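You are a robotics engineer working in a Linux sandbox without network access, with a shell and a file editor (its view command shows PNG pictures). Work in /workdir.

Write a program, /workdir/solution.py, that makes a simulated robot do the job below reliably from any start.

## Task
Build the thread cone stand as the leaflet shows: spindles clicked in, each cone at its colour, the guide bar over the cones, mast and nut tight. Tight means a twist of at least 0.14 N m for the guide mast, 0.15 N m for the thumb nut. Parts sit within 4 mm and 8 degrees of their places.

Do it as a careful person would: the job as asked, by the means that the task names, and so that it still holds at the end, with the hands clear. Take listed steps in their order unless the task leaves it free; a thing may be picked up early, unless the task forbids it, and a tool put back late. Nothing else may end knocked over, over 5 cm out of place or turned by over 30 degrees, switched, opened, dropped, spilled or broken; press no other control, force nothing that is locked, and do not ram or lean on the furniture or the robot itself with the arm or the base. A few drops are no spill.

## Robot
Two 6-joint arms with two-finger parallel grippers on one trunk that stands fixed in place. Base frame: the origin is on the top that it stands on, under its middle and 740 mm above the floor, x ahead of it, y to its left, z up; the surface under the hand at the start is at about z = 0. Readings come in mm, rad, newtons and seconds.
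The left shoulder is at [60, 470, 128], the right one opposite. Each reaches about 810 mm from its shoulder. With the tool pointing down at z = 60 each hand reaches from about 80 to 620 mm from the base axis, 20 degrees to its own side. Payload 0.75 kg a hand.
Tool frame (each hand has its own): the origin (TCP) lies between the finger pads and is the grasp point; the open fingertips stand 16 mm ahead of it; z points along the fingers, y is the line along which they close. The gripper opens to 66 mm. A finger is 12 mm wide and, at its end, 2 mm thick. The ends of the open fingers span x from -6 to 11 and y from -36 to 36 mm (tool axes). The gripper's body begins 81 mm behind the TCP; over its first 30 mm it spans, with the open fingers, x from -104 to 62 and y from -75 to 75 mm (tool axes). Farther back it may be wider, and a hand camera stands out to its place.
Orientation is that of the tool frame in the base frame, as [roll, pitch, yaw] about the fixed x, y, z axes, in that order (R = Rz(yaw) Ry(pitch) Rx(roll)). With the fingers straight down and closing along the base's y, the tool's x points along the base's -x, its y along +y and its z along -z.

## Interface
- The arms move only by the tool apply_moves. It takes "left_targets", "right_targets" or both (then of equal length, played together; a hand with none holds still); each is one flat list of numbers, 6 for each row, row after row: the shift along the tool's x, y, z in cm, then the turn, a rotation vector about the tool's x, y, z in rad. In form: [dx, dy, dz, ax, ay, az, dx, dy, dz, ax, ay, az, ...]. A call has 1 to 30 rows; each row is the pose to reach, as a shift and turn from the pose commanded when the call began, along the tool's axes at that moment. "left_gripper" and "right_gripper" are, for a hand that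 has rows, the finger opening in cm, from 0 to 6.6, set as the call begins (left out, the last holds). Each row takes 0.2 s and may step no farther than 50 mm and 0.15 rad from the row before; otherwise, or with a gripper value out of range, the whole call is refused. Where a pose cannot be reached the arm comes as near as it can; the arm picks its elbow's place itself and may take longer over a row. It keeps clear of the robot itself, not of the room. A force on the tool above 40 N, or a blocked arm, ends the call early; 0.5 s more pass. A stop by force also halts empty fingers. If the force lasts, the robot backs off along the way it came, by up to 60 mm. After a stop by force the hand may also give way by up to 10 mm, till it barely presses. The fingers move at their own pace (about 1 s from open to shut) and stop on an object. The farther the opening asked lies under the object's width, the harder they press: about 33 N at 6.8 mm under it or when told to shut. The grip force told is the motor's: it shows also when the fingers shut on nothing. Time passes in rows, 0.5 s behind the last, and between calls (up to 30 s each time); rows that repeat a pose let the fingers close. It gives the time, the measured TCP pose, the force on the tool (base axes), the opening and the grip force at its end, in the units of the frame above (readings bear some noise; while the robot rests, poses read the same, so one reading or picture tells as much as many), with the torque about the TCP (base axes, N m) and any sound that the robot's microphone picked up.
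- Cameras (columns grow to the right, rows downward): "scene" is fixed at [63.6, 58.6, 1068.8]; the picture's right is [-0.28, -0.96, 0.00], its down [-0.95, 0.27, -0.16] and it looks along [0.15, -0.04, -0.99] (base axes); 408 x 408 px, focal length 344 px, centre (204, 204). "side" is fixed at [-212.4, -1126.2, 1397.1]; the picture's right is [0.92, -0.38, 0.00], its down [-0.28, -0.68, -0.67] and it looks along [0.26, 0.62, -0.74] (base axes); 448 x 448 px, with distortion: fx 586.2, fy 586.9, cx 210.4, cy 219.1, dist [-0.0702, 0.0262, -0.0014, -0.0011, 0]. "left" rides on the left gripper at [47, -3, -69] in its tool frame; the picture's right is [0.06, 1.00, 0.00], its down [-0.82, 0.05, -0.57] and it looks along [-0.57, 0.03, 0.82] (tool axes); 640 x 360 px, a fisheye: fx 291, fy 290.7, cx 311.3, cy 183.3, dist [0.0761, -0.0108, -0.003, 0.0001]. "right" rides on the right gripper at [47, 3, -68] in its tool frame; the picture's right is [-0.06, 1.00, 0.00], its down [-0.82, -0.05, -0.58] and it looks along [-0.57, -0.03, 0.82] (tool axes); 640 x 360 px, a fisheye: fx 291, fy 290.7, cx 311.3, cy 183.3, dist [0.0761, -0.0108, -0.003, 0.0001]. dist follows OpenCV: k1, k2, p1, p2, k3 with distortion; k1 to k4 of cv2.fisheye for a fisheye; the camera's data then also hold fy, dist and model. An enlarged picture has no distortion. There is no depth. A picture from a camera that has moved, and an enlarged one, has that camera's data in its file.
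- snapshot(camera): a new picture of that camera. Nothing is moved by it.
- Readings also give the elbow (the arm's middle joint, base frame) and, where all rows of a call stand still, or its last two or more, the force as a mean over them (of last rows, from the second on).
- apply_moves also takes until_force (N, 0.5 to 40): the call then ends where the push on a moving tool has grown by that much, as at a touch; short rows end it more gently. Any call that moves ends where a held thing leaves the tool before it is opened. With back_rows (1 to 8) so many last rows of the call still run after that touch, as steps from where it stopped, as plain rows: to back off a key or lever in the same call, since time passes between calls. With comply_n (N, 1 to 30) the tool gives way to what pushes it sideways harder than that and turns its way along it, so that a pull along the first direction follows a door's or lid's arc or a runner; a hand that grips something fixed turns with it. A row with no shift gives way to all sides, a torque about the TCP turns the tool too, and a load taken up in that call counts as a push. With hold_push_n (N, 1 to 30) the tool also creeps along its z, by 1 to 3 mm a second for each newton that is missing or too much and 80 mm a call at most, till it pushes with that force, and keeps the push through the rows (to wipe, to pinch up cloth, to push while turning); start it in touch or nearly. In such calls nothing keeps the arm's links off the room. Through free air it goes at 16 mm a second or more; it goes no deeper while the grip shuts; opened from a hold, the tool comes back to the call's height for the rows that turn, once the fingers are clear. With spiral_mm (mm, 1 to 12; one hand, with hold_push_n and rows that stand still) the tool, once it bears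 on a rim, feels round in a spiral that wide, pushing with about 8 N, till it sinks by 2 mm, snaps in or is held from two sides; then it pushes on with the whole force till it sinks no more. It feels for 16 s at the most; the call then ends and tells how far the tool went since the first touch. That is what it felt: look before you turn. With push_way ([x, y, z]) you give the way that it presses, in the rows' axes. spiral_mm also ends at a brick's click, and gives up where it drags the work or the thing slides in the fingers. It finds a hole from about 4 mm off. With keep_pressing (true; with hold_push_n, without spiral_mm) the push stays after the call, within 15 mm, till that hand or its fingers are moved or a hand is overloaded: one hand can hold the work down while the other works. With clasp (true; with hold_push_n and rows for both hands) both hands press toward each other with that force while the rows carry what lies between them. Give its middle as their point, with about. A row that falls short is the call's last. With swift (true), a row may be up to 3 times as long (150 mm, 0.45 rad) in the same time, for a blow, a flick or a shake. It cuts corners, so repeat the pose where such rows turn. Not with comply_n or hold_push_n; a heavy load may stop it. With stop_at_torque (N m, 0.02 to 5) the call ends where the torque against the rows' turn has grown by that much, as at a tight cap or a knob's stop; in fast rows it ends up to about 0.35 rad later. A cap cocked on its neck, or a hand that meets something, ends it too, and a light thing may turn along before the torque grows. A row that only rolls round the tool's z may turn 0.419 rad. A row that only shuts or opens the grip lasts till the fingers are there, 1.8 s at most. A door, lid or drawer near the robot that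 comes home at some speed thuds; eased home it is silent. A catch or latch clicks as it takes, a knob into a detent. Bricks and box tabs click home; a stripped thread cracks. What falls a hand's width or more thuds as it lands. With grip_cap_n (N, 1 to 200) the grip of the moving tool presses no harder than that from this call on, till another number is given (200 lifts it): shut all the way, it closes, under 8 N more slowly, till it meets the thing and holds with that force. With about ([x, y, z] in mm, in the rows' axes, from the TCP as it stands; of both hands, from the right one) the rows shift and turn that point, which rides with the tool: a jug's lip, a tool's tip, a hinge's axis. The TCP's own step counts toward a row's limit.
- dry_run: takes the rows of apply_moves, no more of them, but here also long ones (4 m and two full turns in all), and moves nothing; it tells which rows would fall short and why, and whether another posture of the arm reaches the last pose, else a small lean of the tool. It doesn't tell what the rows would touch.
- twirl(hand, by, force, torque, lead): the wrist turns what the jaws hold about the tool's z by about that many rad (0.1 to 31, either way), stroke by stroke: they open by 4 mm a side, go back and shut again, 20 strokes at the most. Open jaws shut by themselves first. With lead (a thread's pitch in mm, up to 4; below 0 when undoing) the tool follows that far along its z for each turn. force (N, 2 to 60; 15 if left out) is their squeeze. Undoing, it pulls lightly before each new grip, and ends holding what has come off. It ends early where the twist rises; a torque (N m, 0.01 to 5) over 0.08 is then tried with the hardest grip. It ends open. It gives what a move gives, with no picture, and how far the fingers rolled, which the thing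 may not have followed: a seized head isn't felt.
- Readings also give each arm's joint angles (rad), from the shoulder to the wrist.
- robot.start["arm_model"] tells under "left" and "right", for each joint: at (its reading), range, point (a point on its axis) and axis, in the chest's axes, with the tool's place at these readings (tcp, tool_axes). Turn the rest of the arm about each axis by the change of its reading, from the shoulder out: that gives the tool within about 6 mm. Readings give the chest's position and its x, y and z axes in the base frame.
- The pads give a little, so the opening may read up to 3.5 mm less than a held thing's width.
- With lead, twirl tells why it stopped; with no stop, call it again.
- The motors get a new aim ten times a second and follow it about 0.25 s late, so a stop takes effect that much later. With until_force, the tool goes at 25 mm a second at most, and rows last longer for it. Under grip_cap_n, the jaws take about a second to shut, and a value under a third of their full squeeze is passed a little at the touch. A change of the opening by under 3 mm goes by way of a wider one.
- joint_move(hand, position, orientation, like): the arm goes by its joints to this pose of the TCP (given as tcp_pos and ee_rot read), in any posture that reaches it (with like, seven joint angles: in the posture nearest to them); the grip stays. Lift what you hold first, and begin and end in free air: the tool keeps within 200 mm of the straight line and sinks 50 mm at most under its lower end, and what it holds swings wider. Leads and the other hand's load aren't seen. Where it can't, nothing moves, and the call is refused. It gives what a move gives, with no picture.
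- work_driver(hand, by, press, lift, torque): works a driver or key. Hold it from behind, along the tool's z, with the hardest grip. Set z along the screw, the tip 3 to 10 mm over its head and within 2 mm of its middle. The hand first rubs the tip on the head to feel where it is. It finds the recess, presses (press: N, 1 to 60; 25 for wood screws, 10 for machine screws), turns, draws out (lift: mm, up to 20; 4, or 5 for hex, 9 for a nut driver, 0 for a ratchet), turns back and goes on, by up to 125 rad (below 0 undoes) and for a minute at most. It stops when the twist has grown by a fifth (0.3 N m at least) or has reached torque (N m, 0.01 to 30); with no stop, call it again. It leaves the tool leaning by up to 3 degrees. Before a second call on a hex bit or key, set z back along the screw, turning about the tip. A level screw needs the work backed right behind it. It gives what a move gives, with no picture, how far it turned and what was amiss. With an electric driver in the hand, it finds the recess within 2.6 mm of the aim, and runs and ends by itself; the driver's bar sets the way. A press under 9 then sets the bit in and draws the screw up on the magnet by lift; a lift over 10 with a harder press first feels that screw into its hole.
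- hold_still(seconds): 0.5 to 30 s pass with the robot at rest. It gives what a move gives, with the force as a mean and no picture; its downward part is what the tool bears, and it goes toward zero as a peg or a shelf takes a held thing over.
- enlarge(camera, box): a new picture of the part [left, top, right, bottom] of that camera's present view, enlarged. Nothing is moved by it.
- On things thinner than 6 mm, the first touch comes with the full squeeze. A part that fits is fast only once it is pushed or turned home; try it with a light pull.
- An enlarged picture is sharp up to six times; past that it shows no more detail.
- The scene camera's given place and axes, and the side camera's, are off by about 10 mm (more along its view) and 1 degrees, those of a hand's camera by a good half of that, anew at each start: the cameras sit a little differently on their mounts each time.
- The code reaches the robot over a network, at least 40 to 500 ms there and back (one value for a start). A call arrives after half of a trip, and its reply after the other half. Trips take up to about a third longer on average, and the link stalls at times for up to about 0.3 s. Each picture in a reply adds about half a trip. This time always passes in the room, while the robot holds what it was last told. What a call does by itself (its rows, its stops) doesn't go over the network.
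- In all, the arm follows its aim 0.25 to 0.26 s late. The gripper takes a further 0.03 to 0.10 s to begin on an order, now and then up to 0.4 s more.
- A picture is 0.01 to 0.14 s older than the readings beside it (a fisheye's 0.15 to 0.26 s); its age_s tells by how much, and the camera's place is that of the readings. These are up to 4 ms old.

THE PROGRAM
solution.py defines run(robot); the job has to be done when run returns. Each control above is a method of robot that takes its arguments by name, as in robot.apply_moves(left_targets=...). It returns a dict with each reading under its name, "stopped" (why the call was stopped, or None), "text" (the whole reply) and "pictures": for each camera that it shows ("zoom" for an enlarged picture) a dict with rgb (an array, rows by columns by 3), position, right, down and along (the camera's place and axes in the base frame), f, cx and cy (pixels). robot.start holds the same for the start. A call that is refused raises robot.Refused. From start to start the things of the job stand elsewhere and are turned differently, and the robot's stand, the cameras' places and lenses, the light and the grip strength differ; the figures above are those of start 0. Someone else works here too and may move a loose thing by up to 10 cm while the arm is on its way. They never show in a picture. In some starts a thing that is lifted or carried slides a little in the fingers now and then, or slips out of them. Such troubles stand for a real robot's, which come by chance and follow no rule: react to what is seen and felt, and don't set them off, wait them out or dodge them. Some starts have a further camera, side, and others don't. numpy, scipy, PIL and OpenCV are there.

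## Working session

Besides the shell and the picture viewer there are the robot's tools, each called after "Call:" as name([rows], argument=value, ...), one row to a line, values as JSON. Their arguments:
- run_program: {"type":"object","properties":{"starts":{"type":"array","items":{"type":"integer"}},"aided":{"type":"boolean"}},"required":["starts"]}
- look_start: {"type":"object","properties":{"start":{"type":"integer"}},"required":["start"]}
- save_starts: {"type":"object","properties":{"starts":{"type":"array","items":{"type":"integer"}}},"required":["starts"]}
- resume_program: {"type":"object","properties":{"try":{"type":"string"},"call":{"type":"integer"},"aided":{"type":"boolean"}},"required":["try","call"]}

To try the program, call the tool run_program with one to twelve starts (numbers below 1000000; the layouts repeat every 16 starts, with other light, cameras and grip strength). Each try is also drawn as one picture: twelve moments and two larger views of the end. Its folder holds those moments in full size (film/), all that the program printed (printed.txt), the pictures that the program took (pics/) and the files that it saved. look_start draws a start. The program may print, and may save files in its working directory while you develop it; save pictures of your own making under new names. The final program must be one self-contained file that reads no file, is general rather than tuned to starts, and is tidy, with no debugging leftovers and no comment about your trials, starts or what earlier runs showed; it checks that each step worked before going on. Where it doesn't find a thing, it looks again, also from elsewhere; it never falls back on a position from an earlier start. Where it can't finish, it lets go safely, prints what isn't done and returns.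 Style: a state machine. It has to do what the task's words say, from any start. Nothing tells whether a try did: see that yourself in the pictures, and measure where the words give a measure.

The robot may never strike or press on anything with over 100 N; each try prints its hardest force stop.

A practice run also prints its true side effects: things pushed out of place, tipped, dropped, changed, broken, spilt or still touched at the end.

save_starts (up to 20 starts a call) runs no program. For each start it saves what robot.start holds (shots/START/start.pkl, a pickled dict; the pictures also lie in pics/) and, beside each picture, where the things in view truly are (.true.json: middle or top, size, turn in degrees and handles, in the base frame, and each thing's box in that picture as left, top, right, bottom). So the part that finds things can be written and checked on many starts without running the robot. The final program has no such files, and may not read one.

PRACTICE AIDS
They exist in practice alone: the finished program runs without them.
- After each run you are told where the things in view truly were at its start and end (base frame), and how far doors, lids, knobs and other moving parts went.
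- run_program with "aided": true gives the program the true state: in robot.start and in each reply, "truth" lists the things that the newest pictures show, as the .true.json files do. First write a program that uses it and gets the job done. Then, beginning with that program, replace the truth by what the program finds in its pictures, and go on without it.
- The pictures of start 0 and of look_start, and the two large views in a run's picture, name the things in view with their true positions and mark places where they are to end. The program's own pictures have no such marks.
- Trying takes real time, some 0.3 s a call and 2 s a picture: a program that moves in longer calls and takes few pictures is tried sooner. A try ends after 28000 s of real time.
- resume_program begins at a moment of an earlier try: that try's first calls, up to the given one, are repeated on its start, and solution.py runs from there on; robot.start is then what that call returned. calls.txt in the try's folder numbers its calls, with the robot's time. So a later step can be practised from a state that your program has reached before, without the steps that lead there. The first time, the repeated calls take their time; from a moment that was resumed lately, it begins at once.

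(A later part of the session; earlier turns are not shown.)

```bash
cd /workdir && cat src/d_locate.py src/e_fingers.py src/f_room.py
```

```text
# ---------------------------------------------------------------- locating a camera by the base and the mat

class Edges:
    """Short straight edge pieces. Seen from above, each is brighter to the left of its run."""

    def __init__(self, lines):
        pieces = []
        for a, b, kind, channel, step in lines:
            a, b = np.array(a, float), np.array(b, float)
            n = max(1, round(length(b - a) / step))
            pieces += [(a + (b - a) * (i + 0.1) / n, a + (b - a) * (i + 0.9) / n, kind, channel) for i in range(n)]
        self.a, self.b, self.kind, self.channel = (np.array(column) for column in zip(*pieces))


def outline(x0, x1, y0, y1, z, inset=0.0):
    """The four sides of a rectangle, counter-clockwise, each shortened by inset at both ends."""
    corners = np.array([(x1, y0, z), (x1, y1, z), (x0, y1, z), (x0, y0, z)], float)
    sides = zip(corners, np.roll(corners, -1, 0))
    return [(a + unit(b - a) * inset, b - unit(b - a) * inset) for a, b in sides]


def base_edges():
    lines = [(a, b, "base", 1, 14) for a, b in outline(-BASE_HALF[0], BASE_HALF[0], -BASE_HALF[1], BASE_HALF[1], BASE_TOP)]
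    lines += [(a, b, "label", -1, 12) for y in SEATS for a, b in outline(-44.4, -31.6, y - 19.4, y + 19.4, BASE_TOP, 2.5)]
    return Edges(lines)


def mat_edges():
    lines = [(b, a, "mat", 0, 20) for a, b in outline(-149.0, 149.0, -398.4, 398.4, MAT_TOP)]
    lines += [((x, -380, MAT_TOP), (x, 380, MAT_TOP), "grid", 1, 20) for x in (np.arange(14) - 6.5) * 19.96]
    lines += [((-130, y, MAT_TOP), (130, y, MAT_TOP), "grid", 1, 20) for y in np.arange(-19, 20) * 19.975]
    return Edges(lines)


def base_picture(per_mm, margin=20):
    """The base from above as logarithmic colours; the labels are left blank, their frames drawn."""
    k = 8
    half = BASE_HALF + margin
    image = np.full((int(2 * half[0] * k), int(2 * half[1] * k), 3), (68, 84, 68), np.float32)

    def paint(x0, x1, y0, y1, colour):
        image[int((x0 + half[0]) * k):int((x1 + half[0]) * k), int((y0 + half[1]) * k):int((y1 + half[1]) * k)] = colour

    paint(-BASE_HALF[0], BASE_HALF[0], -BASE_HALF[1], BASE_HALF[1], BASE_COLOUR)
    for y, colour in zip(SEATS, THREAD_COLOURS.values()):
        paint(-45, -31, y - 20, y + 20, (215, 205, 185))
        paint(-44.3, -31.7, y - 19.3, y + 19.3, colour)
        cv2.circle(image, (int((y + half[1]) * k), int(half[0] * k)), int(3.3 * k), (35, 42, 35), -1)
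    image = cv2.resize(image, None, fx=per_mm / k, fy=per_mm / k, interpolation=cv2.INTER_AREA)
    return np.log(cv2.GaussianBlur(image, (0, 0), max(0.7, 0.6 * per_mm)) + 20)


def cells(half, per_mm):
    return (np.arange(int(round(2 * half * per_mm))) + 0.5) / per_mm - half


class Bench:
    """The mat and the stand's base. Their edges tell where a camera truly is."""

    MARKS = ([(0, y, 9, 9) for y in SEATS] + [(-38, y + end, 11, 12) for y in SEATS for end in (-16, 16)]
             + [(x, y, 12, 12) for x in (-50, 50) for y in (-155, 155)])

    def __init__(self):
        self.base = self.mat = None
        self.base_edges, self.mat_edges = base_edges(), mat_edges()
        self.pictures = {per_mm: base_picture(per_mm) for per_mm in (0.25, 1, 2)}

    def search_base(self, view, around, reach, angles):
        """The best match for the whole base near a flat pose, and its score."""
        best = (-1.0, around)
        x, y = cells(BASE_HALF[0] + 20 + reach, 0.25), cells(BASE_HALF[1] + 20 + reach, 0.25)
        for angle in angles:
            T = around @ flat_pose(0, 0, angle)
            image = np.log(view.from_above(shifted(T, BASE_TOP * UP), x, y)[0] + 20)
            match = cv2.matchTemplate(image, self.pictures[0.25], cv2.TM_CCOEFF_NORMED)
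            i, j = np.unravel_index(match.argmax(), match.shape)
            if match[i, j] > best[0]:
                best = (match[i, j], T @ flat_pose(4 * i - reach, 4 * j - reach, 0))
        return best

    def marks(self, view, base, reach, per_mm):
        """Holes, label ends and corners of the base that show clearly: their places and pixels."""
        top = shifted(base, BASE_TOP * UP)
        half = (BASE_HALF + 20).astype(int)
        image = np.log(view.from_above(top, cells(half[0] + reach, per_mm), cells(half[1] + reach, per_mm))[0] + 20)
        places, pixels = [], []
        for x, y, a, b in self.MARKS:
            r0, r1, c0, c1 = np.array([x - a + half[0], x + a + half[0], y - b + half[1], y + b + half[1]]).astype(int) * per_mm
            extra = 2 * reach * per_mm
            match = cv2.matchTemplate(image[r0:r1 + extra, c0:c1 + extra], self.pictures[per_mm][r0:r1, c0:c1],
                                      cv2.TM_CCOEFF_NORMED)
            i, j = np.unravel_index(match.argmax(), match.shape)
            if match[i, j] > 0.78 and 0 < i < extra and 0 < j < extra:
                found = np.array([i + summit(*match[i - 1:i + 2, j]), j + summit(*match[i, j - 1:j + 2])]) / per_mm - reach
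                places.append((x, y, BASE_TOP))
                pixels.append(view.project(carry(top, [x + found[0], y + found[1], 0])))
        return np.array(places).reshape(-1, 3), np.array(pixels).reshape(-1, 2)

    def fit_marks(self, view, spread):
        """Moves the view onto the base's marks, from up to a few centimetres off."""
        prior, x = view.T, np.zeros(6)
        for reach, per_mm, noise in ((24, 1, 3.0), (8, 2, 1.0)):
            places, pixels = self.marks(view, self.base, reach, per_mm)
            if len(places) < 5:
                view.T = prior
                return False
            points = carry(self.base, places)
            x = least_squares(lambda x: np.r_[(view.project(points, nudged(prior, x)) - pixels).ravel() / noise, x / spread],
                              x, loss="cauchy", x_scale=spread).x
            view.T = nudged(prior, x)
        return True

    def base_colour(self, view):
        """The base's colour in this picture, as a logarithm; from the mat if the base is out of view."""
        for T, points, gain in ((self.base, grid(span(25, 6) + 8, span(145, 10), [BASE_TOP]), 1.0),
                                (self.mat, grid(span(140, 10), span(390, 10), [MAT_TOP]), BASE_COLOUR / MAT_COLOUR)):
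            if T is None:
                continue
            uv = view.project(carry(T, points))
            colours = sample(view.rgb, uv[view.inside(uv, 2)]) + 2
            green = colours[(colours[:, 1] > 1.03 * colours[:, 0]) & (colours[:, 1] > 35)]
            if len(green) > 25:
                green = green[green[:, 1] > 0.75 * np.percentile(green[:, 1], 90 if T is self.base else 55)]
                return np.log(np.median(green, 0) * gain)
        return np.log(BASE_COLOUR)

    def measure(self, view, T, edges, reach, reference):
        """Where the edge pieces show: their middles, the pixels found and the normals in the picture."""
        run = np.linspace(0, 1, 11)[None, :, None]
        points = carry(T, edges.a[:, None] * (1 - run) + edges.b[:, None] * run)
        middles, uv = points[:, 5], view.project(points)
        sight = unit(middles - view.eye)
        is_grid = edges.kind == "grid"
        usable = view.inside(uv, reach + 4).all(1) & (sight @ view.T[:3, 2] > 0.3) & (sight[:, 2] < -0.3)
        usable &= length(uv[:, -1] - uv[:, 0]) > np.where(is_grid, 10, 4)
        for height in (0, BASE_TOP - MAT_TOP):
            local = carry(inverse(self.base), middles + sight * height / np.minimum(sight[:, 2:], -0.1))
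            usable &= ~(is_grid & (np.abs(local[:, :2]) < BASE_HALF + 8).all(1))
        middles, uv, kind, channel = middles[usable], uv[usable], edges.kind[usable], edges.channel[usable]
        rows = np.arange(len(uv))
        normals = unit(uv[:, -1] - uv[:, 0]) @ np.array([[0.0, -1.0], [1.0, 0.0]])
        if not len(rows):
            return middles, uv[:, 5], normals
        offsets = span(reach + 4, 0.5)
        patches = sample(view.rgb, uv[:, :, None] + normals[:, None, None] * offsets[:, None])
        profiles = patches.mean(1)
        slopes = 2 * gaussian_filter1d(profiles, 1.6, axis=1, order=1)
        ridges = -4 * gaussian_filter1d(profiles[..., 1], 2.0, axis=1, order=2, truncate=6)
        inward = profiles[:, -3:].mean(1) - profiles[:, :3].mean(1)
        response = np.select([kind[:, None] == "grid", kind[:, None] == "label"],
                             [ridges, (slopes * unit(inward)[:, None]).sum(-1)], slopes[rows, :, channel])
        j = response[:, 8:-8].argmax(1) + 8
        before, peak, after = response[rows, j - 1], response[rows, j], response[rows, j + 1]
        found = uv[:, 5] + normals * (offsets[j] + 0.5 * summit(before, peak, after))[:, None]
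        right, left = (np.log(profiles[rows, j + side] + 2) - reference for side in (-6, 6))
        even = np.all([patches[rows, :, j + side, 1].std(1) < 0.1 * profiles[rows, j + side, 1] for side in (-6, 6)], 0)

        def green(colour, darkest, brightest):
            return (colour[:, 1] - colour[:, 0] > -0.05) & (colour[:, 1] > darkest) & (colour[:, 1] < brightest)

        fits = np.select(
            [kind == "base", kind == "mat", kind == "grid"],
            [green(left, -0.4, 0.3) & green(right, -1.2, -0.2) & even,
             green(right, -1.1, -0.3) & (left[:, 0] - right[:, 0] > 0.3) & even,
             green(left, -1.1, -0.3) & green(right, -1.1, -0.3) & even & (np.abs(left - right)[:, 1] < 0.04) & (peak > 0.6)],
            green(right, -0.4, 0.3) & even & (peak > 10))
        good = fits & (peak > before) & (peak >= after)
        return middles[good], found[good], normals[good]

    def fit_edges(self, view, doubt, base_doubt=0.05, reaches=(7, 4, 2.5)):
        """Refines the view's pose from a prediction with covariance doubt. The base may have slid
        on the mat by base_doubt (mm). Gives the information gained, the base's pose and the number
        of pieces that agree on the base and on the mat."""
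        prior, base_prior, x = view.T, self.base, np.zeros(9)
        firmness = block_diag(np.linalg.inv(doubt), np.diag(np.array([base_doubt, base_doubt, base_doubt / 150]) ** -2.0))
        steps = np.diag([1e-2] * 3 + [1e-5] * 3 + [1e-2, 1e-2, 1e-5])
        base = base_prior
        for reach in reaches:
            reference = self.base_colour(view)
            sets = [self.measure(view, base, self.base_edges, reach, reference)]
            if self.mat is not None:
                sets.append(self.measure(view, self.mat, self.mat_edges, reach, reference))
            points, found, normals = (np.concatenate(column) for column in zip(*sets))
            on_base = np.arange(len(points)) < len(sets[0][0])
            local = carry(inverse(base), points)

            def misfits(x):
                now = np.where(on_base[:, None], carry(base_prior @ flat_pose(*x[6:]), local), points)
                return ((view.project(now, nudged(prior, x[:6])) - found) * normals).sum(1)

            r = misfits(x)
            J = np.stack([(misfits(x + step) - r) / step.max() for step in steps], 1)
            noise = np.where(on_base, 0.7, 1.0) * max(0.16 * reach, 0.4)
            change, trust = np.zeros(9), np.ones(len(r))
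            for _ in range(10):
                weighted = J * (trust / noise ** 2)[:, None]
                change = -np.linalg.solve(weighted.T @ J + firmness, weighted.T @ r + firmness @ x)
                trust = 1 / (1 + ((r + J @ change) / (2 * noise)) ** 2) ** 2
            x = x + change
            view.T, base = nudged(prior, x[:6]), base_prior @ flat_pose(*x[6:])
        agree = trust > 0.4
        return (weighted.T @ J)[:6, :6], base, int((agree & on_base).sum()), int((agree & ~on_base).sum())

    def find_mat(self, view):
        """The mat's pose from the outline of the green area round the base."""
        x, y = cells(440, 0.5), cells(640, 0.5)
        image, shown = view.from_above(shifted(self.base, MAT_TOP * UP), x, y)
        colour = np.log(cv2.GaussianBlur(image, (0, 0), 1) + 2) - self.base_colour(view)
        green = shown & (colour[..., 1] - colour[..., 0] > -0.04) & (colour[..., 1] > -1.1)
        green = cv2.morphologyEx(green.astype(np.uint8), cv2.MORPH_OPEN, np.ones((5, 5), np.uint8))
        count, labels, stats, _ = cv2.connectedComponentsWithStats(green)
        if count < 2:
            return None
        i, j = np.nonzero(labels == 1 + stats[1:, cv2.CC_STAT_AREA].argmax())
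        middle, sides, angle = cv2.minAreaRect(np.c_[x[i], y[j]].astype(np.float32))
        if abs(max(sides) - 2 * MAT_HALF[1]) > 30 or abs(min(sides) - 2 * MAT_HALF[0]) > 25:
            return None
        yaw = (np.radians(angle) + (np.pi / 2 if sides[0] > sides[1] else 0) + np.pi / 2) % np.pi - np.pi / 2
        return self.base @ flat_pose(*middle, yaw)


# ---------------------------------------------------------------- locating a hand's camera by its own fingers

FINGER_OUTLINE = np.array([(14.6, 15.0, -15.0), (8.7, 1.4, 15.3), (8.55, -0.1, 15.4), (-1.3, -0.1, 15.2), (-23.2, 6.0, -45.0)])


def finger_points(opening):
    """Points on the outline of both fingers, and for each a neighbour to whose right the finger lies."""
    points, neighbours = [], []
    for side in (-1, 1):
        corners = (FINGER_OUTLINE + [0, opening / 2, 0]) * [1, side, 1]
        for k, count in ((0, 10), (2, 5), (3, 14)):
            a, b = corners[k], corners[k + 1]
            run = a + (b - a) * np.linspace(0.2, 0.85, count)[:, None]
            points.append(run)
            neighbours.append(run - side * unit(b - a))
    return np.concatenate(points), np.concatenate(neighbours)


def fit_mount(calibration, shots):
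    """Teaches the calibration the camera's place on the hand, from (view, opening) pairs."""
    prior, x = calibration.mount(), np.zeros(6)
    spread = np.r_[[4.0] * 3, [0.03] * 3]
    for reach in (20, 10, 4, 2):
        found = []
        for view, opening in shots:
            points, neighbours = finger_points(opening)
            uv = view.project(points, nudged(prior, x))
            normals = unit(view.project(neighbours, nudged(prior, x)) - uv) @ np.array([[0.0, -1.0], [1.0, 0.0]])
            offsets = span(reach + 3, 0.5)
            profiles = sample(view.rgb, uv[:, None] + normals[:, None] * offsets[:, None]).mean(-1)
            slopes = gaussian_filter1d(profiles, 1.6, axis=1, order=1)
            dark = np.percentile(view.rgb.mean(-1), 12) + 14
            j = (slopes[:, 6:-6] * (profiles[:, :-12] < dark)).argmax(1) + 6
            rows = np.arange(len(j))
            good = (slopes[rows, j] > 2) & (profiles[rows, j - 6] < dark) & view.inside(uv, reach)
            shift = offsets[j] + 0.5 * summit(*(slopes[rows, j + k] for k in (-1, 0, 1)))
            found.append((view, points[good], (uv + normals * shift[:, None])[good], normals[good]))

        def misfits(x):
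            rows = [((view.project(points, nudged(prior, x)) - pixels) * normals).sum(1) for view, points, pixels, normals in found]
            return np.r_[np.concatenate(rows) / max(0.15 * reach, 0.4), x / spread]

        fit = least_squares(misfits, x, loss="cauchy", x_scale=spread)
        x = fit.x
    if (np.abs(fit.fun) < 2).sum() < 25 * len(shots):
        raise Trouble("the fingers do not show clearly")
    calibration.learn_mount(nudged(prior, x), fit.jac.T @ fit.jac)


# ---------------------------------------------------------------- keeping clear of things

def block(T, half, round_=False):
    """An obstacle: a box, or a cylinder along z, with its middle at T."""
    return inverse(T), np.array(half, float), round_


def post(x, y, radius, top):
    return block(flat_pose(x, y, 0, top / 2), (radius, radius, top / 2), True)


def hand_balls(opening):
    """Balls (x, y, z, radius) that fill the hand."""
    balls = []
    for z in (14, 10, 5, -2, -10, -20, -32, -45, -55, -68):
        back, front, inner, outer = (np.interp(-z, (-15, 15, 45, 55, 68), values) for values in
                                     ((-1.5, -12, -23, -26, -17), (8.7, 15, 26, 31, 24), (0, 3, 6, 7, 7), (1.5, 15, 27, 28, 28)))
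        radius = 0.55 * (outer - inner)
        balls += [(x, side * (opening + inner + outer) / 2, z, radius)
                  for x in np.linspace(back + 0.8 * radius, front - 0.8 * radius, 4) for side in (-1, 1)]
    balls += [(x, y, -91, 17) for x in (-6, 21) for y in np.linspace(-63, 63, 8)]
    balls += [(40, 0, -81, 16), (54, 0, -81, 16), (-26, -12, -98, 13), (-26, 12, -98, 13)]
    balls += [(x, y, z + 0.4 * (-90 - x), 22) for x in (-90, -57) for y in (-11, 11) for z in (-124, -152, -180)]
    balls += [(0, 0, z, 38) for z in (-135, -165, -200)]
    return np.array(balls, float)


def gaps(blocks, balls):
    """The least distance to any block for each set of balls (..., n, 4)."""
    points, radii = balls[..., :3].reshape(-1, 3).astype(np.float32), balls[..., 3].ravel()
    least = np.full(len(points), 60.0)
    for T, half, round_ in blocks:
        local = np.abs(points @ T[:3, :3].T.astype(np.float32) + T[:3, 3].astype(np.float32))
        near = np.nonzero((local[:, 0] < half[0] + 90) & (local[:, 1] < half[1] + 90) & (local[:, 2] < half[2] + 90))[0]
        out = local[near] - half
        if round_:
            out = np.c_[np.hypot(local[near, 0], local[near, 1]) - half[0], out[:, 2]]
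        distance = length(np.maximum(out, 0)) + np.minimum(out.max(1, initial=-1e9), 0)
        least[near] = np.minimum(least[near], distance - radii[near])
    return least.reshape(balls.shape[:-1]).min(-1)


def placed(T, balls):
    points = carry(T, balls[:, :3])
    return np.concatenate([points, np.broadcast_to(balls[:, 3:], points.shape[:-1] + (1,))], -1)


class Mover:
    """Plans free ways for one arm among a list of blocks."""

    def __init__(self, arm, blocks, opening, load=None):
        self.arm, self.blocks = arm, blocks
        self.balls = hand_balls(opening) if load is None else np.r_[hand_balls(opening), load]

    def body(self, q):
        """Balls that fill the hand, its load and the forearm in these postures."""
        T = self.arm.calibration.tool(q)
        _, elbow, wrist = self.arm.linkage.forward(q)
        fore = elbow[..., None, :] + (wrist - elbow)[..., None, :] * np.linspace(0, 0.9, 7)[:, None]
        return np.concatenate([placed(T, self.balls), np.concatenate([fore, np.full(fore.shape[:-1] + (1,), 48.0)], -1)], -2)

    def clearance(self, q):
        return gaps(self.blocks, self.body(q))

    def rate(self, poses, slack=0.06):
        """Postures for poses (n, ..., 4, 4), and for each of the n the least clearance; -inf if out of reach."""
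        q = self.arm.posture(poses)
        steady = q.reshape(len(q), -1, 6)
        reached = (self.arm.linkage.slack(steady).min(1) > slack) & (np.abs(np.diff(steady, axis=1)).max((1, 2), initial=0) < 1.2)
        room = np.full(len(q), -np.inf)
        if reached.any():
            room[reached] = self.clearance(steady[reached]).min(1)
        return q, room

    def between(self, a, b, step=14.0):
        """Postures from a (left out) to b, about step apart."""
        probe = self.arm.linkage.forward(a + (b - a) * np.linspace(0, 1, 6)[:, None])[0]
        way = length(np.diff(carry(probe, np.array([[0.0, 0, 60], [-100, 0, -110], [0, 75, -90]])), axis=0)).max(1).sum()
        count = int(max(way / step, np.abs(b - a).max() / (step / 220))) + 1
        return a + (b - a) * (np.arange(1, count + 1) / count)[:, None]

    def raised(self, q, height, inward=0.0):
        T = self.arm.linkage.forward(q)[0]
        toward = unit((self.arm.linkage.shoulder - T[:3, 3]) * [1, 1, 0])
        lifted = self.arm.linkage.backward(shifted(T, height * UP + inward * toward))
        lifted[2] = max(lifted[2], self.arm.linkage.crank + 0.25)
        return np.clip(lifted, *(self.arm.linkage.limits + [0.05, -0.05]).T)

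    def route(self, goal, margin=22.0):
        """Corner postures of a free way to the goal; near its ends the margin shrinks to what is there."""
        start = self.arm.q
        ends = self.arm.linkage.forward(np.array([start, goal]))[0]
        room = np.minimum(self.clearance(np.array([start, goal])), margin)
        lifts = sorted(grid((0, 30, 70, 120, 180), (0, 30, 70, 120, 180), (0, 0.6)).tolist(), key=sum)
        for first, second, inward in lifts:
            corners = [self.raised(q, height, inward * height) for q, height in ((start, first), (goal, second)) if height]
            corners = [start] + corners + [goal]
            path = np.concatenate([self.between(a, b) for a, b in zip(corners, corners[1:])])
            away = difference(self.arm.linkage.forward(path)[0][:, None], ends)
            away = length(away[..., :3]) + 100 * length(away[..., 3:])
            wanted = np.minimum((room - 1.5 + 0.12 * away).min(1), margin)
            if (self.clearance(path) > wanted).all():
                return corners
        raise Trouble(f"the {self.arm.side} arm finds no free way")

    def go(self, goal, grip=None, pace=40.0):
        """Travels to a posture, slowly where things are near, and pauses at the corners."""
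        corners, rows = self.route(goal), []
        for a, b in zip(corners, corners[1:]):
            fine = self.between(a, b, 4.0)
            speed = np.clip(self.clearance(fine), 10, pace)
            speed = np.minimum(speed, 12 + 2.5 * np.minimum(np.arange(len(fine)), np.arange(len(fine))[::-1]))
            clock = np.floor(np.cumsum(4.0 / speed))
            rows += list(fine[:-1][np.diff(clock) > 0]) + [b, b]
        self.arm.follow(rows, grip)
```

```bash
cd /workdir && cat src/g_shapes.py dev/xl.py dev/core.py dev/sh.py build.sh
```

```text
# ---------------------------------------------------------------- shapes, and fitting them to pictures

class Round:
    """A solid of revolution about z. The profile (radius, z) runs from the foot to the top."""

    symmetric = True

    def __init__(self, profile, bores=(), cuts=(), crease=0.85):
        self.profile = np.array([(0, profile[0][1]), *profile, (0, profile[-1][1])], float)
        self.bores, self.crease = bores, crease
        self.radius, self.height = self.profile.max(0)
        self.cuts = (0, *cuts, self.height)
        run = unit(np.diff(self.profile, axis=0))
        self.normals = np.c_[run[:, 1], -run[:, 0]]

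    def radius_at(self, z):
        return np.interp(z, self.profile[:, 1] + 1e-4 * np.arange(len(self.profile)), self.profile[:, 0])

    def holds(self, points, margin=0.0):
        z = points[..., 2]
        within = np.hypot(points[..., 0], points[..., 1]) < self.radius_at(np.clip(z, 0.01, self.height - 0.01)) + margin
        return within & (z > -margin) & (z < self.height + margin)

    def outline(self, eye):
        """Points of the edges that may show from the eye, their tangents, and whether they lie on the contour."""
        points, tangents, contour = [], [], []

        def facing(k, radial, point):
            return ((eye - point) * (self.normals[k, 0] * radial + self.normals[k, 1] * UP)).sum(-1) > 0

        def ring(radius):
            angles = np.linspace(0, 2 * np.pi, int(np.clip(2.2 * radius, 12, 36)), endpoint=False)
            return np.c_[np.cos(angles), np.sin(angles), 0 * angles]

        for k, (radius, z) in enumerate(self.profile[1:-1]):
            radial = ring(radius)
            circle = radius * radial + z * UP
            below, above = facing(k, radial, circle), facing(k + 1, radial, circle)
            convex = self.normals[k, 0] * self.normals[k + 1, 1] > self.normals[k, 1] * self.normals[k + 1, 0]
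            shown = (below != above) & convex | below & above & (self.normals[k] @ self.normals[k + 1] < self.crease)
            points.append(circle[shown]), tangents.append(np.cross(UP, radial[shown])), contour.append((below != above)[shown])
        for radius, z in self.bores:
            if (eye[2] - z) * (1 if z else -1) > 0.25 * length(eye):
                radial = ring(radius)
                points.append(radius * radial + z * UP), tangents.append(np.cross(UP, radial)), contour.append(radial[:, 0] > 2)
        for (r0, z0), (r1, z1), (outward, upward) in zip(self.profile, self.profile[1:], self.normals):
            cosine = (outward * r0 + upward * (z0 - eye[2])) / max(outward * np.hypot(eye[0], eye[1]), 1e-9)
            if z1 - z0 > 2.5 and abs(cosine) < 0.97:
                count = int(np.clip((z1 - z0) / 3.5, 2, 16))
                share = (np.arange(count)[:, None] + 0.5) / count
                for angle in np.arctan2(eye[1], eye[0]) + np.arccos(cosine) * np.array([-1, 1]):
                    radial = np.array([np.cos(angle), np.sin(angle), 0])
                    a, b = r0 * radial + z0 * UP, r1 * radial + z1 * UP
                    points.append(a + (b - a) * share), tangents.append(unit(b - a) + 0 * share), contour.append(share[:, 0] > 0)
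        points, tangents, contour = (np.concatenate(column) for column in (points, tangents, contour))
        shown = ~self.hides(eye, points, -0.25)
        return points[shown], tangents[shown], contour[shown]

    def hides(self, eye, points, margin=0.0):
        """Whether the solid stands between the eye and the points."""
        sight = unit(eye - points)
        beyond = np.maximum(((np.array([0, 0, self.height / 2]) - points) * sight).sum(-1) - self.height / 2 - self.radius, 0)
        steps = beyond[:, None] + np.linspace(0.7, self.height + 2 * self.radius, 70)
        return self.holds(points[:, None] + sight[:, None] * steps[..., None], margin).any(1)

    def blocks(self, T):
        """Cylinders that cover the solid."""
        levels = self.cuts
        radii = [self.radius_at(np.linspace(a + 0.1, b - 0.1, 12)).max() for a, b in zip(levels, levels[1:])]
        return [block(T @ pose(p=(0, 0, (a + b) / 2)), (r, r, (b - a) / 2), True) for a, b, r in zip(levels, levels[1:], radii)]

    def balls(self):
        """Small balls on the surface, for keeping the part clear of others while it is carried."""
        levels = np.linspace(3, self.height - 3, int(self.height / max(7, 0.6 * self.radius)) + 2)
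        if self.radius < 4:
            return np.array([(0, 0, z, self.radius) for z in levels])
        return np.array([((r - 3) * np.cos(a), (r - 3) * np.sin(a), z, 3) for z, r in zip(levels, self.radius_at(levels))
                         for a in np.linspace(0, 2 * np.pi, int(4 + r / 2.5), endpoint=False)])


def fingers_hide(tool, opening, eye, points, margin=1.2):
    """Whether a finger stands between the eye and the points (all in the world)."""
    eye, points = carry(inverse(tool), eye), carry(inverse(tool), points)
    z = np.linspace(15.4 + margin, -60, 52)
    share = (z - eye[2]) / np.maximum(points[:, 2:] - eye[2], 1e-6)
    x, y = (eye[k] + (points[:, k:k + 1] - eye[k]) * share for k in (0, 1))
    depth = np.maximum(15.4 - z, 0)
    return ((share > 0) & (share < 1) & (x > -1.3 - 0.365 * depth - margin) & (x < 8.7 + 0.2 * depth + margin)
            & (np.abs(y) > opening / 2 + 0.1 * depth - margin) & (np.abs(y) < opening / 2 + 1.4 + 0.45 * depth + margin)).any(1)


def edge_field(view, blur):
    """How clearly and in what direction (doubled angle) the picture has an edge near each pixel."""
    if "edges" not in view.cache:
        image = cv2.GaussianBlur(np.log(view.rgb + 25), (0, 0), 1.1)
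        gx, gy = cv2.Sobel(image, -1, 1, 0, ksize=3) / 8, cv2.Sobel(image, -1, 0, 1, ksize=3) / 8
        field = np.dstack([(gx * gx - gy * gy).mean(-1), 2 * (gx * gy).mean(-1)])
        strength = length(field)
        nearby = cv2.dilate(strength, np.ones((5, 5), np.uint8))
        view.cache["edges"] = (field / (nearby + 0.008 ** 2)[..., None]).astype(np.float32)
    blur = round(float(blur), 1)
    if blur not in view.cache:
        view.cache[blur] = cv2.GaussianBlur(view.cache["edges"], (0, 0), blur) * np.float32(np.hypot(blur, 0.9) / 0.9)
    return view.cache[blur]


class Sighting:
    """The edges of a shape at about the pose T as one view would show them."""

    def __init__(self, shape, T, view):
        self.view = view
        self.points, self.tangents, self.contour = shape.outline(carry(inverse(T), view.eye))
        world = carry(T, self.points)
        shown = view.inside(view.project(world), 3) & ~view.hidden(world)
        self.points, self.tangents, self.contour = self.points[shown], self.tangents[shown], self.contour[shown]
        self.weights = np.where(self.contour, 1.0, 0.6)
        self.scale = view.scale(carry(T, [0, 0, shape.height / 2]))
        self.along = unit(view.project(carry(T, self.points + 0.1 * self.tangents)) - view.project(carry(T, self.points)))
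        self.normals = self.along @ np.array([[0.0, -1.0], [1.0, 0.0]])

    def likeness(self, poses, blur):
        """The weighted count of edges that show, for each of many poses."""
        uv = self.view.project(carry(poses, self.points))
        field = sample(edge_field(self.view, np.clip(blur * self.scale, 0.8, 9)), uv)
        nx, ny = self.normals.T
        return (np.minimum(field[..., 0] * (nx * nx - ny * ny) + field[..., 1] * 2 * nx * ny, 1) * self.view.inside(uv)) @ self.weights

    def measure(self, T, reach):
        """The pixel of the likeliest edge for each point, and how clear that edge is (0 to 1)."""
        uv = self.view.project(carry(T, self.points))
        reach = np.clip(reach * self.scale, 1.5, 25)
        offsets, rows = span(reach + 3, 0.5), np.arange(len(uv))
        strips = uv[:, None, None] + self.normals[:, None, None] * offsets[:, None, None] + self.along[:, None, None] * span(2, 1)[:, None]
        profiles = sample(self.view.rgb, strips).mean(2)
        slopes = 2 * length(gaussian_filter1d(profiles, 2.0, axis=1, order=1)) / (length(profiles) + 43)
        clear = slopes / (slopes + 0.012)
        peaks = (slopes > np.roll(slopes, 1, 1)) & (slopes >= np.roll(slopes, -1, 1)) & (np.abs(offsets) <= reach)
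        merit = clear * peaks * np.exp(-0.7 * (offsets / reach) ** 2)
        j = merit[:, 1:-1].argmax(1) + 1
        shift = offsets[j] + 0.5 * summit(*(slopes[rows, j + k] for k in (-1, 0, 1)))
        return uv + self.normals * shift[:, None], np.clip(2.2 * clear[rows, j] - 0.35, 0, 1) * peaks[rows, j]


def freedom(T, pivot, shifts=(), turns=()):
    """Columns of likely nudges of T: the given shifts, and the given turns about the pivot."""
    return np.array([np.r_[shift, 0, 0, 0] for shift in shifts] + [np.r_[np.cross(w, T[:3, 3] - pivot), w] for w in turns]).T


def polish(shape, T, prior, spread, views, reaches):
    """Fits the outline from the pose T. Gives the pose, the share of edges that agree, and what doubt remains."""
    u = np.linalg.lstsq(spread, difference(T, prior), rcond=None)[0]
    for reach in reaches:
        T = nudged(prior, spread @ u)
        sightings = [sighting for sighting in (Sighting(shape, T, view) for view in views) if len(sighting.points) > 5]
        if not sightings:
            return prior, 0.0, spread
        poses = nudged(prior, (u + 1e-3 * np.r_[np.zeros((1, len(u))), np.eye(len(u))]) @ spread.T)
        columns = []
        for sighting in sightings:
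            pixels, clear = sighting.measure(T, reach)
            misfit = ((sighting.view.project(carry(poses, sighting.points)) - pixels) * sighting.normals).sum(-1)
            columns.append((misfit.T / max(0.3 * reach * sighting.scale, 0.5), clear * sighting.weights, sighting.weights))
        misfit, clear, weights = (np.concatenate(column) for column in zip(*columns))
        r, J = misfit[:, 0], (misfit[:, 1:] - misfit[:, :1]) / 1e-3
        change, trust = np.zeros(len(u)), clear
        for _ in range(8):
            H = 0.3 * (J.T * trust) @ J + np.eye(len(u))
            change = -np.linalg.solve(H, 0.3 * (J.T * trust) @ r + u)
            trust = clear / (1 + ((r + J @ change) / 2) ** 2) ** 2
        u = u + change
    return nudged(prior, spread @ u), trust.sum() / max(weights.sum(), 25), spread @ np.linalg.cholesky(np.linalg.inv(H))


def fit_shape(shape, prior, spread, views, draws=1500):
    """The pose of a shape near the prior, within the freedom given by the columns of spread."""
    sightings = [sighting for sighting in (Sighting(shape, prior, view) for view in views) if len(sighting.points) > 5]
    if not sightings:
        return prior, 0.0, spread
    dice = np.random.default_rng(0)
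    ends = np.array([[0, 0, 0], [shape.radius, 0, 0], [0, 0, shape.height]], float)
    wander = length(carry(nudged(prior, spread.T), ends) - carry(prior, ends)).max()
    pool, width = np.zeros((1, spread.shape[1])), 1.2
    for blur in (0.3 * wander, 0.15 * wander, 0.07 * wander):
        u = np.r_[pool, pool[dice.integers(len(pool), size=draws)] + width * dice.standard_normal((draws, spread.shape[1]))]
        poses = nudged(prior, u @ spread.T)
        merit = sum(sighting.likeness(poses, blur) for sighting in sightings) - 0.3 * (u ** 2).sum(1)
        pool, width = u[np.argsort(-merit)[:25]], width * 0.35
    starts = []
    for T in nudged(prior, pool @ spread.T):
        if all(length(carry(T, ends) - carry(other, ends)).max() > 1.5 for other in starts):
            starts.append(T)
    fits = [polish(shape, T, prior, spread, views, (1.6, 0.9, 0.5, 0.3)) for T in starts[:3]]
    return max(fits, key=lambda fit: fit[1])


MAST = Round([(12.5, 0), (12.5, 28), (6, 32), (6, 130), (11.9, 130), (11.9, 150), (3, 150), (3, 165.5), (2, 167)], [(5, 0)], (32, 130, 150))
SPINDLE = Round([(2, 0), (3, 1.2), (3, 78.8), (2, 80)])
ADAPTER = Round([(17, 0), (17, 8), (13, 8), (9.9, 34)], [(3.6, 34)], (8, 21))
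CONE = Round([(17.5, 0), (17.5, 5), (21, 5), (23.5, 10), (17.5, 68), (15.2, 72), (9, 72), (8, 82)], [(14, 0), (4.3, 82)],
             (30, 50, 72), 0.3)
NUT = Round([(13.8, 0), (13.8, 13), (12, 16)])

import pickle
LOG=[]
def ori(yaw=0,lean=0,ldir=0):
    a=np.radians(ldir); ax=np.array([-np.sin(a),np.cos(a),0])
    return turn(ax*np.radians(lean))@about(2,np.radians(yaw))@DOWN
def keep(tag,v,arm=None,**k):
    d=dict(v.__dict__); d['rgb']=v.rgb.astype(np.uint8); d['cache']={}
    LOG.append(dict(tag=tag,view=d,side=arm and arm.side,q=arm and arm.q,width=arm and arm.width,tool=arm and arm.tool,**k))
def dump(name='log.pkl',**k): pickle.dump(dict(log=LOG,**k),open(name,'wb'))
def jgo(arm,T,grip=None):
    q=arm.posture(T); n=int(np.abs(q-arm.q).max()/0.09)+1
    if arm.linkage.slack(q)<0: print('unreachable',T[:3,3].round(),q.round(2)); return False
    arm.follow(arm.q+(q-arm.q)*(np.arange(1,n+1)/n)[:,None],grip); return True
def xlook(arm,bench,box=None,tag='',learn=True):
    cal=arm.calibration; v=arm.link.picture(arm.side,box)
    q=arm.linkage.backward(v.told@inverse(cal.told_mount)) if box is None else None
    if box is not None:
        v.T=arm.last.T@inverse(arm.last.told)@v.told; v.hand=arm.last.hand; keep(tag,v,arm); return v
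    v.T=pred=cal.camera(q); doubt=cal.doubt(q)
    if not cal.sightings:
        s,T=bench.search_base(v,bench.base,60,span(.12,.02)); v.T=bench.base@inverse(T)@v.T; print('search',round(s,2),difference(T,bench.base).round(2))
    if np.sqrt(np.diag(doubt))[:3].max()>1.5:
        if bench.fit_marks(v,np.r_[[15.]*3,[.07]*3]): doubt=np.diag(np.r_[[5.]*3,[.03]*3]**2)
    if not learn: doubt=doubt+np.diag(np.r_[[2.]*3,[.01]*3]**2)
    I,base,n1,n2=bench.fit_edges(v,doubt)
    if learn and n1+n2>40: cal.learn(q,v.T,I)
    v.hand=(v.T@inverse(cal.mount()),arm.width); v.q=q; arm.last=v; keep(tag,v,arm,n=(n1,n2),pred=pred,qc=q,I=I); return v
def xsetup(robot):
    robot=Counter(robot); link=Link(robot); arms={h:Arm(link,h) for h in ('left','right')}
    s=np.array([t['centre'] for t in robot.start['truth'] if t['name']=='steel spindle']); bx=s[:,0].mean()+60; by=s[:,1].min()-217
    bench=Bench(); bench.base=flat_pose(bx,by,0); bench.mat=flat_pose(bx+34.8,by-.1,0)
    return link,arms,bench
def home(arm):
    sg=1 if arm.side=='left' else -1
    T=arm.tool.copy(); T[2,3]=max(T[2,3],250); jgo(arm,T)
    jgo(arm,pose(ori(sg*50),(190,sg*625,270)))
def xcal(arm,bench,short=False):
    sg=1 if arm.side=='left' else -1; bx,by=bench.base[:2,3]
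    V=[(-50,60,260,0,0,0),(-40,40,170,-sg*70,15,sg*110),(-30,30,160,-sg*20,42,sg*120),(-40,50,160,sg*60,20,sg*90),(-30,60,170,-sg*30,35,180),(-10,40,170,-sg*120,35,sg*60)]
    shots=[]
    for i,(x,y,z,yaw,lean,ld) in enumerate(V):
        T=pose(ori(yaw,lean,ld),(bx+x,by+sg*y,z))
        while arm.linkage.slack(arm.posture(T))<0.05: T=shifted(T,(-8,sg*15,0))
        w=(66,30)[i%2]; jgo(arm,T,w); shots.append((xlook(arm,bench,tag=f'cal{i}'),w)); e=LOG[-1]
    fit_mount(arm.calibration,shots); print(arm.side,'pred',length(difference(e['view']['T'],e['pred'])[:3]).round(1),e['n'])
    T=arm.tool.copy(); T[2,3]=240; jgo(arm,T,66)
def truth_blocks(robot,bench,things):
    B=[block(flat_pose(300,0,0,-50),(2000,2000,50)),block(shifted(bench.mat,4.5*UP),(150,400,4.5)),block(shifted(bench.base,17*UP),(50,155,8)),post(0,0,35,1200)]
    bx,by=bench.base[:2,3]
    B+=[block(flat_pose(bx+260,by,0,150),(70,260,150)),post(bx+156,by+508,100,64),block(flat_pose(bx-60,by+285,0,20),(15,95,20))]
    for t in things:
        c=t['centre']
        if t['name']=='cone stand base' or t['name']=='red top': continue
        if 'bar' in t['name']: B.append(block(flat_pose(c[0],c[1],0,14),(20,132,14)))
        else: B.append(post(c[0],c[1],(t['size'][0] if t['tilt']<45 else t['size'][2])/2,t['foot_top_z'][1]))
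    return B
def xview(arm,bench,blocks,P,dist,elev,size,tag,v0=150,az=None):
    # look at P from this distance and elevation
    M=arm.calibration.mount(); arm.lens.T=M; ray=arm.lens.rays(np.array([311.,v0])); Pt=M[:3,3]+ray*dist
    ang=np.degrees(np.arctan2(-ray[0],ray[2])); lean=np.radians(90-elev-ang)
    C=np.array([pose(R,np.array(P)-R@Pt) for a in (np.arange(24)*np.pi/12 if az is None else az) for R in [about(2,a)@DOWN@about(1,-lean)]])
    m=Mover(arm,blocks,66); q,room=m.rate(C,.1); cost=-np.minimum(room,25)+3*np.abs(q-arm.q).max(1)+5*np.abs(q[:,3])
    i=cost.argmin()
    if room[i]<12: print('no view',tag,room.max()); return
    m.go(q[i]); v=xlook(arm,bench,tag=tag); uv=v.project(np.array(P,float)); h=max(size*v.scale(np.array(P))/2,30)
    return xlook(arm,bench,[uv[0]-h,max(uv[1]-h,0),uv[0]+h,min(uv[1]+h,360)],tag=tag+'z')

np.set_printoptions(linewidth=200,precision=1,suppress=True)
def say(tag,arm,hold=None,ref=None,text=False):
    r=arm.link.readings; T=arm.tool if hold is None else arm.tool@hold; p=T[:3,3]-(0 if ref is None else np.array(ref))
    print(f"{tag} t={r['time_s']:.0f} p={p} ax={np.degrees(T[:2,2])} F={arm.force} Mz={arm.read('ft_torque')[2]:.2f} w={arm.width} g={arm.read('finger_force')}",(r['stopped'] or '')[:70],{k:v for k,v in r.items() if not k.startswith(('left','right','chest','stopped')) and k not in('time_s','text','pictures','stopped','truth')} or '')
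    if text: print('   TEXT',' | '.join(l for l in r['text'].split('\n') if not l.startswith(('left','right','chest','time_s')))[:500])
def grasps(P,lean,azs=None):
    return np.array([pose(about(2,a)@DOWN@about(1,-np.radians(lean)),P) for a in (np.arange(36)*np.pi/18 if azs is None else azs)])
def best(arm,blocks,C,opening,load=None,up=40,extra=0):
    m=Mover(arm,blocks,opening,load); q,room=m.rate(np.stack([C,shifted(C,up*UP)],1)); cost=-np.minimum(room,12)+2*np.abs(q[:,0,5])+4*np.abs(q[:,0,3])+extra
    i=cost.argmin(); print('  best room',room[i].round(1),'q',q[i,0].round(2)); return m,C[i]
def xpick(arm,bench,blocks,foot,h,lean,opening,tag,force=200,lift=40,up=45,azs=None):
    m,G=best(arm,blocks,grasps(np.array(foot)+h*UP,lean,azs),opening,up=up)
    m.go(arm.posture(shifted(G,up*UP)),opening); xlook(arm,bench,tag=tag+'_over'); arm.glide(shifted(G,6*UP),8); xlook(arm,bench,tag=tag+'_near'); arm.glide(G,3); arm.settle(G,1.2,2)
    print('  miss',(inverse(G)@arm.tool)[:3,3]); arm.fingers(0,force,8); xlook(arm,bench,tag=tag+'_shut'); xlook(arm,bench,[200,0,420,220],tag=tag+'_shutz')
    hold=inverse(arm.tool)@pose(p=foot); say('shut',arm)
    a=hold[:3,2].copy(); a[1]=0; p=carry(hold,[0,0,h]); p[1]=0; hold=axis_pose(p-unit(a)*h,a)
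    arm.glide(shifted(arm.tool,lift*UP),6,free=False); xlook(arm,bench,tag=tag+'_up'); xlook(arm,bench,[200,0,420,220],tag=tag+'_upz'); say('lifted',arm)
    return hold
def places(hold,foot,azs=None):
    return np.array([flat_pose(*foot[:2],a,foot[2])@inverse(hold) for a in (np.arange(36)*np.pi/18 if azs is None else azs)])
def rod(hold,r,n): return placed(hold,np.array([(0,0,z,r) for z in np.arange(r,n,r*1.5)]))
def push(arm,force,rows=5,spiral=None,**k):
    way=inverse(arm.tool)[:3,:3]@-UP
    if spiral: k['spiral_mm']=spiral
    r=arm.link.call('apply_moves',**{arm.side+'_targets':[0.]*6*rows},hold_push_n=force,push_way=way.tolist(),**k); arm.forget_command(); return r
def touch(arm,d,force=4,step=1.5):
    try: arm.follow(arm.line(shifted(arm.tool,-d*UP),step),free=False,until_force=force)
    except Trouble as e: pass
def tru(robot,name,cam='scene'):
    return [(t['centre'],t.get('tilt'),t['yaw']) for t in robot.snapshot(camera=cam)['truth'] if name in t['name']]

class Counter:
    def __init__(s,robot,n=0): s.__dict__.update(_r=robot,n=n,start=robot.start,Refused=robot.Refused)
    def __getattr__(s,name):
        f=getattr(s._r,name)
        def g(**k):
            s.n+=1; return f(**k)
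        return g
def checkpoint(name,link,state):
    G=globals(); named={id(v):k for k,v in G.items() if (isinstance(v,type) and v.__module__==View.__module__) or (k.isupper() and type(v).__module__==View.__module__)}
    class P(pickle.Pickler):
        def persistent_id(s,o):
            if o is link.robot: return '@robot'
            if isinstance(o,dict) and 'edges' in o and isinstance(o['edges'],np.ndarray): return '@cache'
            return named.get(id(o))
    with open(f'ck_{name}.pkl','wb') as f: pickle.dump(link.robot.n,f); P(f).dump(state)
    print('checkpoint',name,link.robot.n)
def restore(path,robot):
    with open(path,'rb') as f:
        c=Counter(robot,pickle.load(f))
        class U(pickle.Unpickler):
            def persistent_load(s,k): return c if k=='@robot' else {} if k=='@cache' else globals()[k]
        return U(f).load()
def xzoom(arm,bench,shape,T,tag,z0=0,z1=None,pad=6):
    z1=shape.height if z1 is None else z1; r=shape.radius+pad
    uv=arm.last.project(carry(T,grid([-r,r],[-r,r],[z0,z1]))); lo=np.clip(uv.min(0),0,[600,320]); hi=np.clip(uv.max(0),40,[640,360])
    return xlook(arm,bench,[*lo,*hi],tag=tag)
def xhold(arm,bench,shape,hold,tag,z1=None,wide=1):
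    v=xlook(arm,bench,tag=tag,learn=False); tool=v.hand[0]; T=tool@hold; z=xzoom(arm,bench,shape,T,tag+'z',0,z1); R=tool[:3,:3]
    L=freedom(T,carry(tool,[0,0,6]),(R*[1*wide,.5,1.5*wide]).T,(R*[.01,.02*wide,0]).T[:2])
    T2,s,L2=fit_shape(shape,T,L,[z]); LOG[-1].update(T=T2,shape=[k for k,o in globals().items() if o is shape][0]); h2=inverse(tool)@T2
    print('  hold',tag,'score %.2f'%s,'moved',h2[:3,3]-hold[:3,3],np.degrees(h2[:3,2]-hold[:3,2]),'sd',np.round(length(L2[:3]),2).tolist()); return h2
def xalign(arm,bench,hold,target,tol=.45,tries=10,ztol=1.2):
    E=[]
    for i in range(tries):
        v=xlook(arm,bench,tag='al',learn=False); LOG.pop(); T=v.hand[0]@hold; e=np.r_[np.array(target)-T[:3,3],np.cross(T[:3,2],UP)]; E.append(f'{e[:3]}{np.degrees(length(e[3:])):.1f}')
        if length(e[:2])<tol and abs(e[2])<ztol and length(e[3:])<.03: break
        if abs(e[2])<.6*ztol: e[2]=0
        arm.trim(v.q,T[:3,3],e,UP)
    print('  align',*E)
def sink(arm,d,force=4,step=1.2):
    q=arm.q; J=arm.linkage.jacobian(q); dq=np.array([0,-d/J[2,1],0,0,0,0]); n=int(d/step)+1
    c=arm.command.copy(); c[1]=max(c[1],q[1]+arm.lag(q)[1,1]-.003)
    return arm.send([c+dq*(i+1)/n for i in range(n)],until_force=force)
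def spin(arm,to,step=.13,**k):
    c=arm.command.copy(); n=int(abs(to-c[5])/step)+1; rows=np.tile(c,(n,1)); rows[:,5]=np.linspace(c[5],to,n+1)[1:]
    ok=arm.send(rows,**k)
    if not ok: arm.command[:5]=c[:5]
    return ok
def xfind(arm,bench,shape,T,tag,sd=(2,2,.5),rot=.01,z0=0):
    v=xlook(arm,bench,tag=tag); v.T=arm.calibration.camera(v.q); z=xzoom(arm,bench,shape,T,tag+'z',z0)
    if z0: 
        old=z.hidden; z.hidden=lambda P: old(P)|(P[:,2]<T[2,3]+z0)
    T2,s,L=fit_shape(shape,T,freedom(T,T[:3,3],np.diag(sd),np.eye(3)[:2]*rot),[z]); LOG[-1].update(T=T2,shape=[k for k,o in globals().items() if o is shape][0])
    print('  find',tag,'%.2f'%s,T2[:3,3]-T[:3,3],np.degrees(T2[:2,2])); return T2
GP=np.array([1.5,0,6])
def grips(h,lean,n=36,gp=GP): return grasps(h*UP,lean,np.arange(n)*2*np.pi/n)@pose(p=-gp)
def xpick2(arm,bench,blocks,shape,T,h,lean,opening,tag,force=200,lift=40,up=45,gp=GP,C=None,**k):
    C=grips(h,lean,gp=gp) if C is None else C
    m,G=best(arm,blocks,T@C,opening,up=up); g=inverse(T)@G
    m.go(arm.posture(shifted(G,up*UP)),opening); T=xfind(arm,bench,shape,T,tag+'_over',**k); G=T@g
    arm.glide(shifted(G,4*UP),6); xalign(arm,bench,pose(DOWN)@np.eye(4) if 0 else inverse(G)@pose(p=G[:3,3]),G[:3,3],.8,4,1.0)
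    before=arm.last.hand[0]; arm.fingers(0,force,6); say('shut',arm); hold=inverse(before)@T
    a=hold[:3,2].copy(); a[1]=0; p=carry(hold,[0,0,h]); p[1]=0; hold=pose(axis_pose(p,a)[:3,:3]@inverse(axis_pose(p,hold[:3,2]))[:3,:3]@hold[:3,:3],p-unit(a)*h)
    arm.glide(shifted(arm.tool,lift*UP),4,free=False); say('lifted',arm)
    return xhold(arm,bench,shape,hold,tag+'_up')
import glob,pickle,sys
for _f in sorted(glob.glob('/workdir/src/*.py')): exec(compile(open(_f).read(),_f,'exec'))
np.set_printoptions(linewidth=200,precision=2,suppress=True)
def bgr(v): return np.ascontiguousarray(np.clip(v.rgb if hasattr(v,'rgb') else v,0,255).astype(np.uint8)[:,:,::-1])
def montage(ims,n,name='/workdir/tmp/a.png',size=None):
    if size: ims=[cv2.resize(i,size,interpolation=cv2.INTER_AREA if i.shape[1]>size[0] else cv2.INTER_CUBIC) for i in ims]
    H=max(i.shape[0] for i in ims);W=max(i.shape[1] for i in ims)
    ims=[cv2.copyMakeBorder(i,0,H-i.shape[0],0,W-i.shape[1],cv2.BORDER_CONSTANT) for i in ims]
    ims+=[np.zeros_like(ims[0])]*(-len(ims)%n)
    cv2.imwrite(name,np.vstack([np.hstack(ims[i:i+n]) for i in range(0,len(ims),n)]))
def dots(im,uv,col=(0,0,255),r=1):
    for u in np.reshape(uv,(-1,2)):
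        if np.abs(u).max()<5000: cv2.circle(im,(int(round(u[0]*4)),int(round(u[1]*4))),r*4,col,-1,cv2.LINE_AA,2)
def load(run,name='log.pkl'):
    D=pickle.load(open(f'/workdir/runs/{run}/{name}','rb'))
    for e in D['log']:
        if 'view' in e:
            v=View.__new__(View); v.__dict__.update(e['view']); v.rgb=v.rgb.astype(np.float32); e['v']=v; v.hand=v.__dict__.get('hand')
    return D

def overlay(v,shape,T,gain=1.2):
    im=cv2.convertScaleAbs(bgr(v),alpha=gain); s=Sighting(shape,T,v)
    if len(s.points)==0: return im
    uv=v.project(carry(T,s.points)); px,cl=s.measure(T,.4)
    for u,a,c,p in zip(uv,s.along,cl,px):
        ok=c>.3 and length(u-p)<max(1,.2*s.scale)
        cv2.line(im,tuple(((u-3*a)*16).astype(int)),tuple(((u+3*a)*16).astype(int)),(0,255,0) if ok else (0,0,255),1,cv2.LINE_AA,4)
    return im
from core import *
# sh.py run regex [n] [size]
import re
D=load(sys.argv[1]); L=[e for e in D['log'] if re.search(sys.argv[2],e['tag'])]; ims=[]
n=int(sys.argv[3]) if len(sys.argv)>3 else 4; s=int(sys.argv[4]) if len(sys.argv)>4 else 400
for e in L:
    im=cv2.convertScaleAbs(bgr(e['v']),alpha=1.2); im=cv2.resize(im,(s,s*im.shape[0]//im.shape[1]),interpolation=cv2.INTER_AREA); cv2.putText(im,e['tag'],(5,18),0,.6,(0,255,255),2); ims.append(im)
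montage(ims,n)
#!/bin/bash
# build.sh [experiment files...] : concatenates src (and experiments) into solution.py
cd /workdir; cat src/*.py "$@" > solution.py; python -c "import ast;ast.parse(open('solution.py').read())"
```

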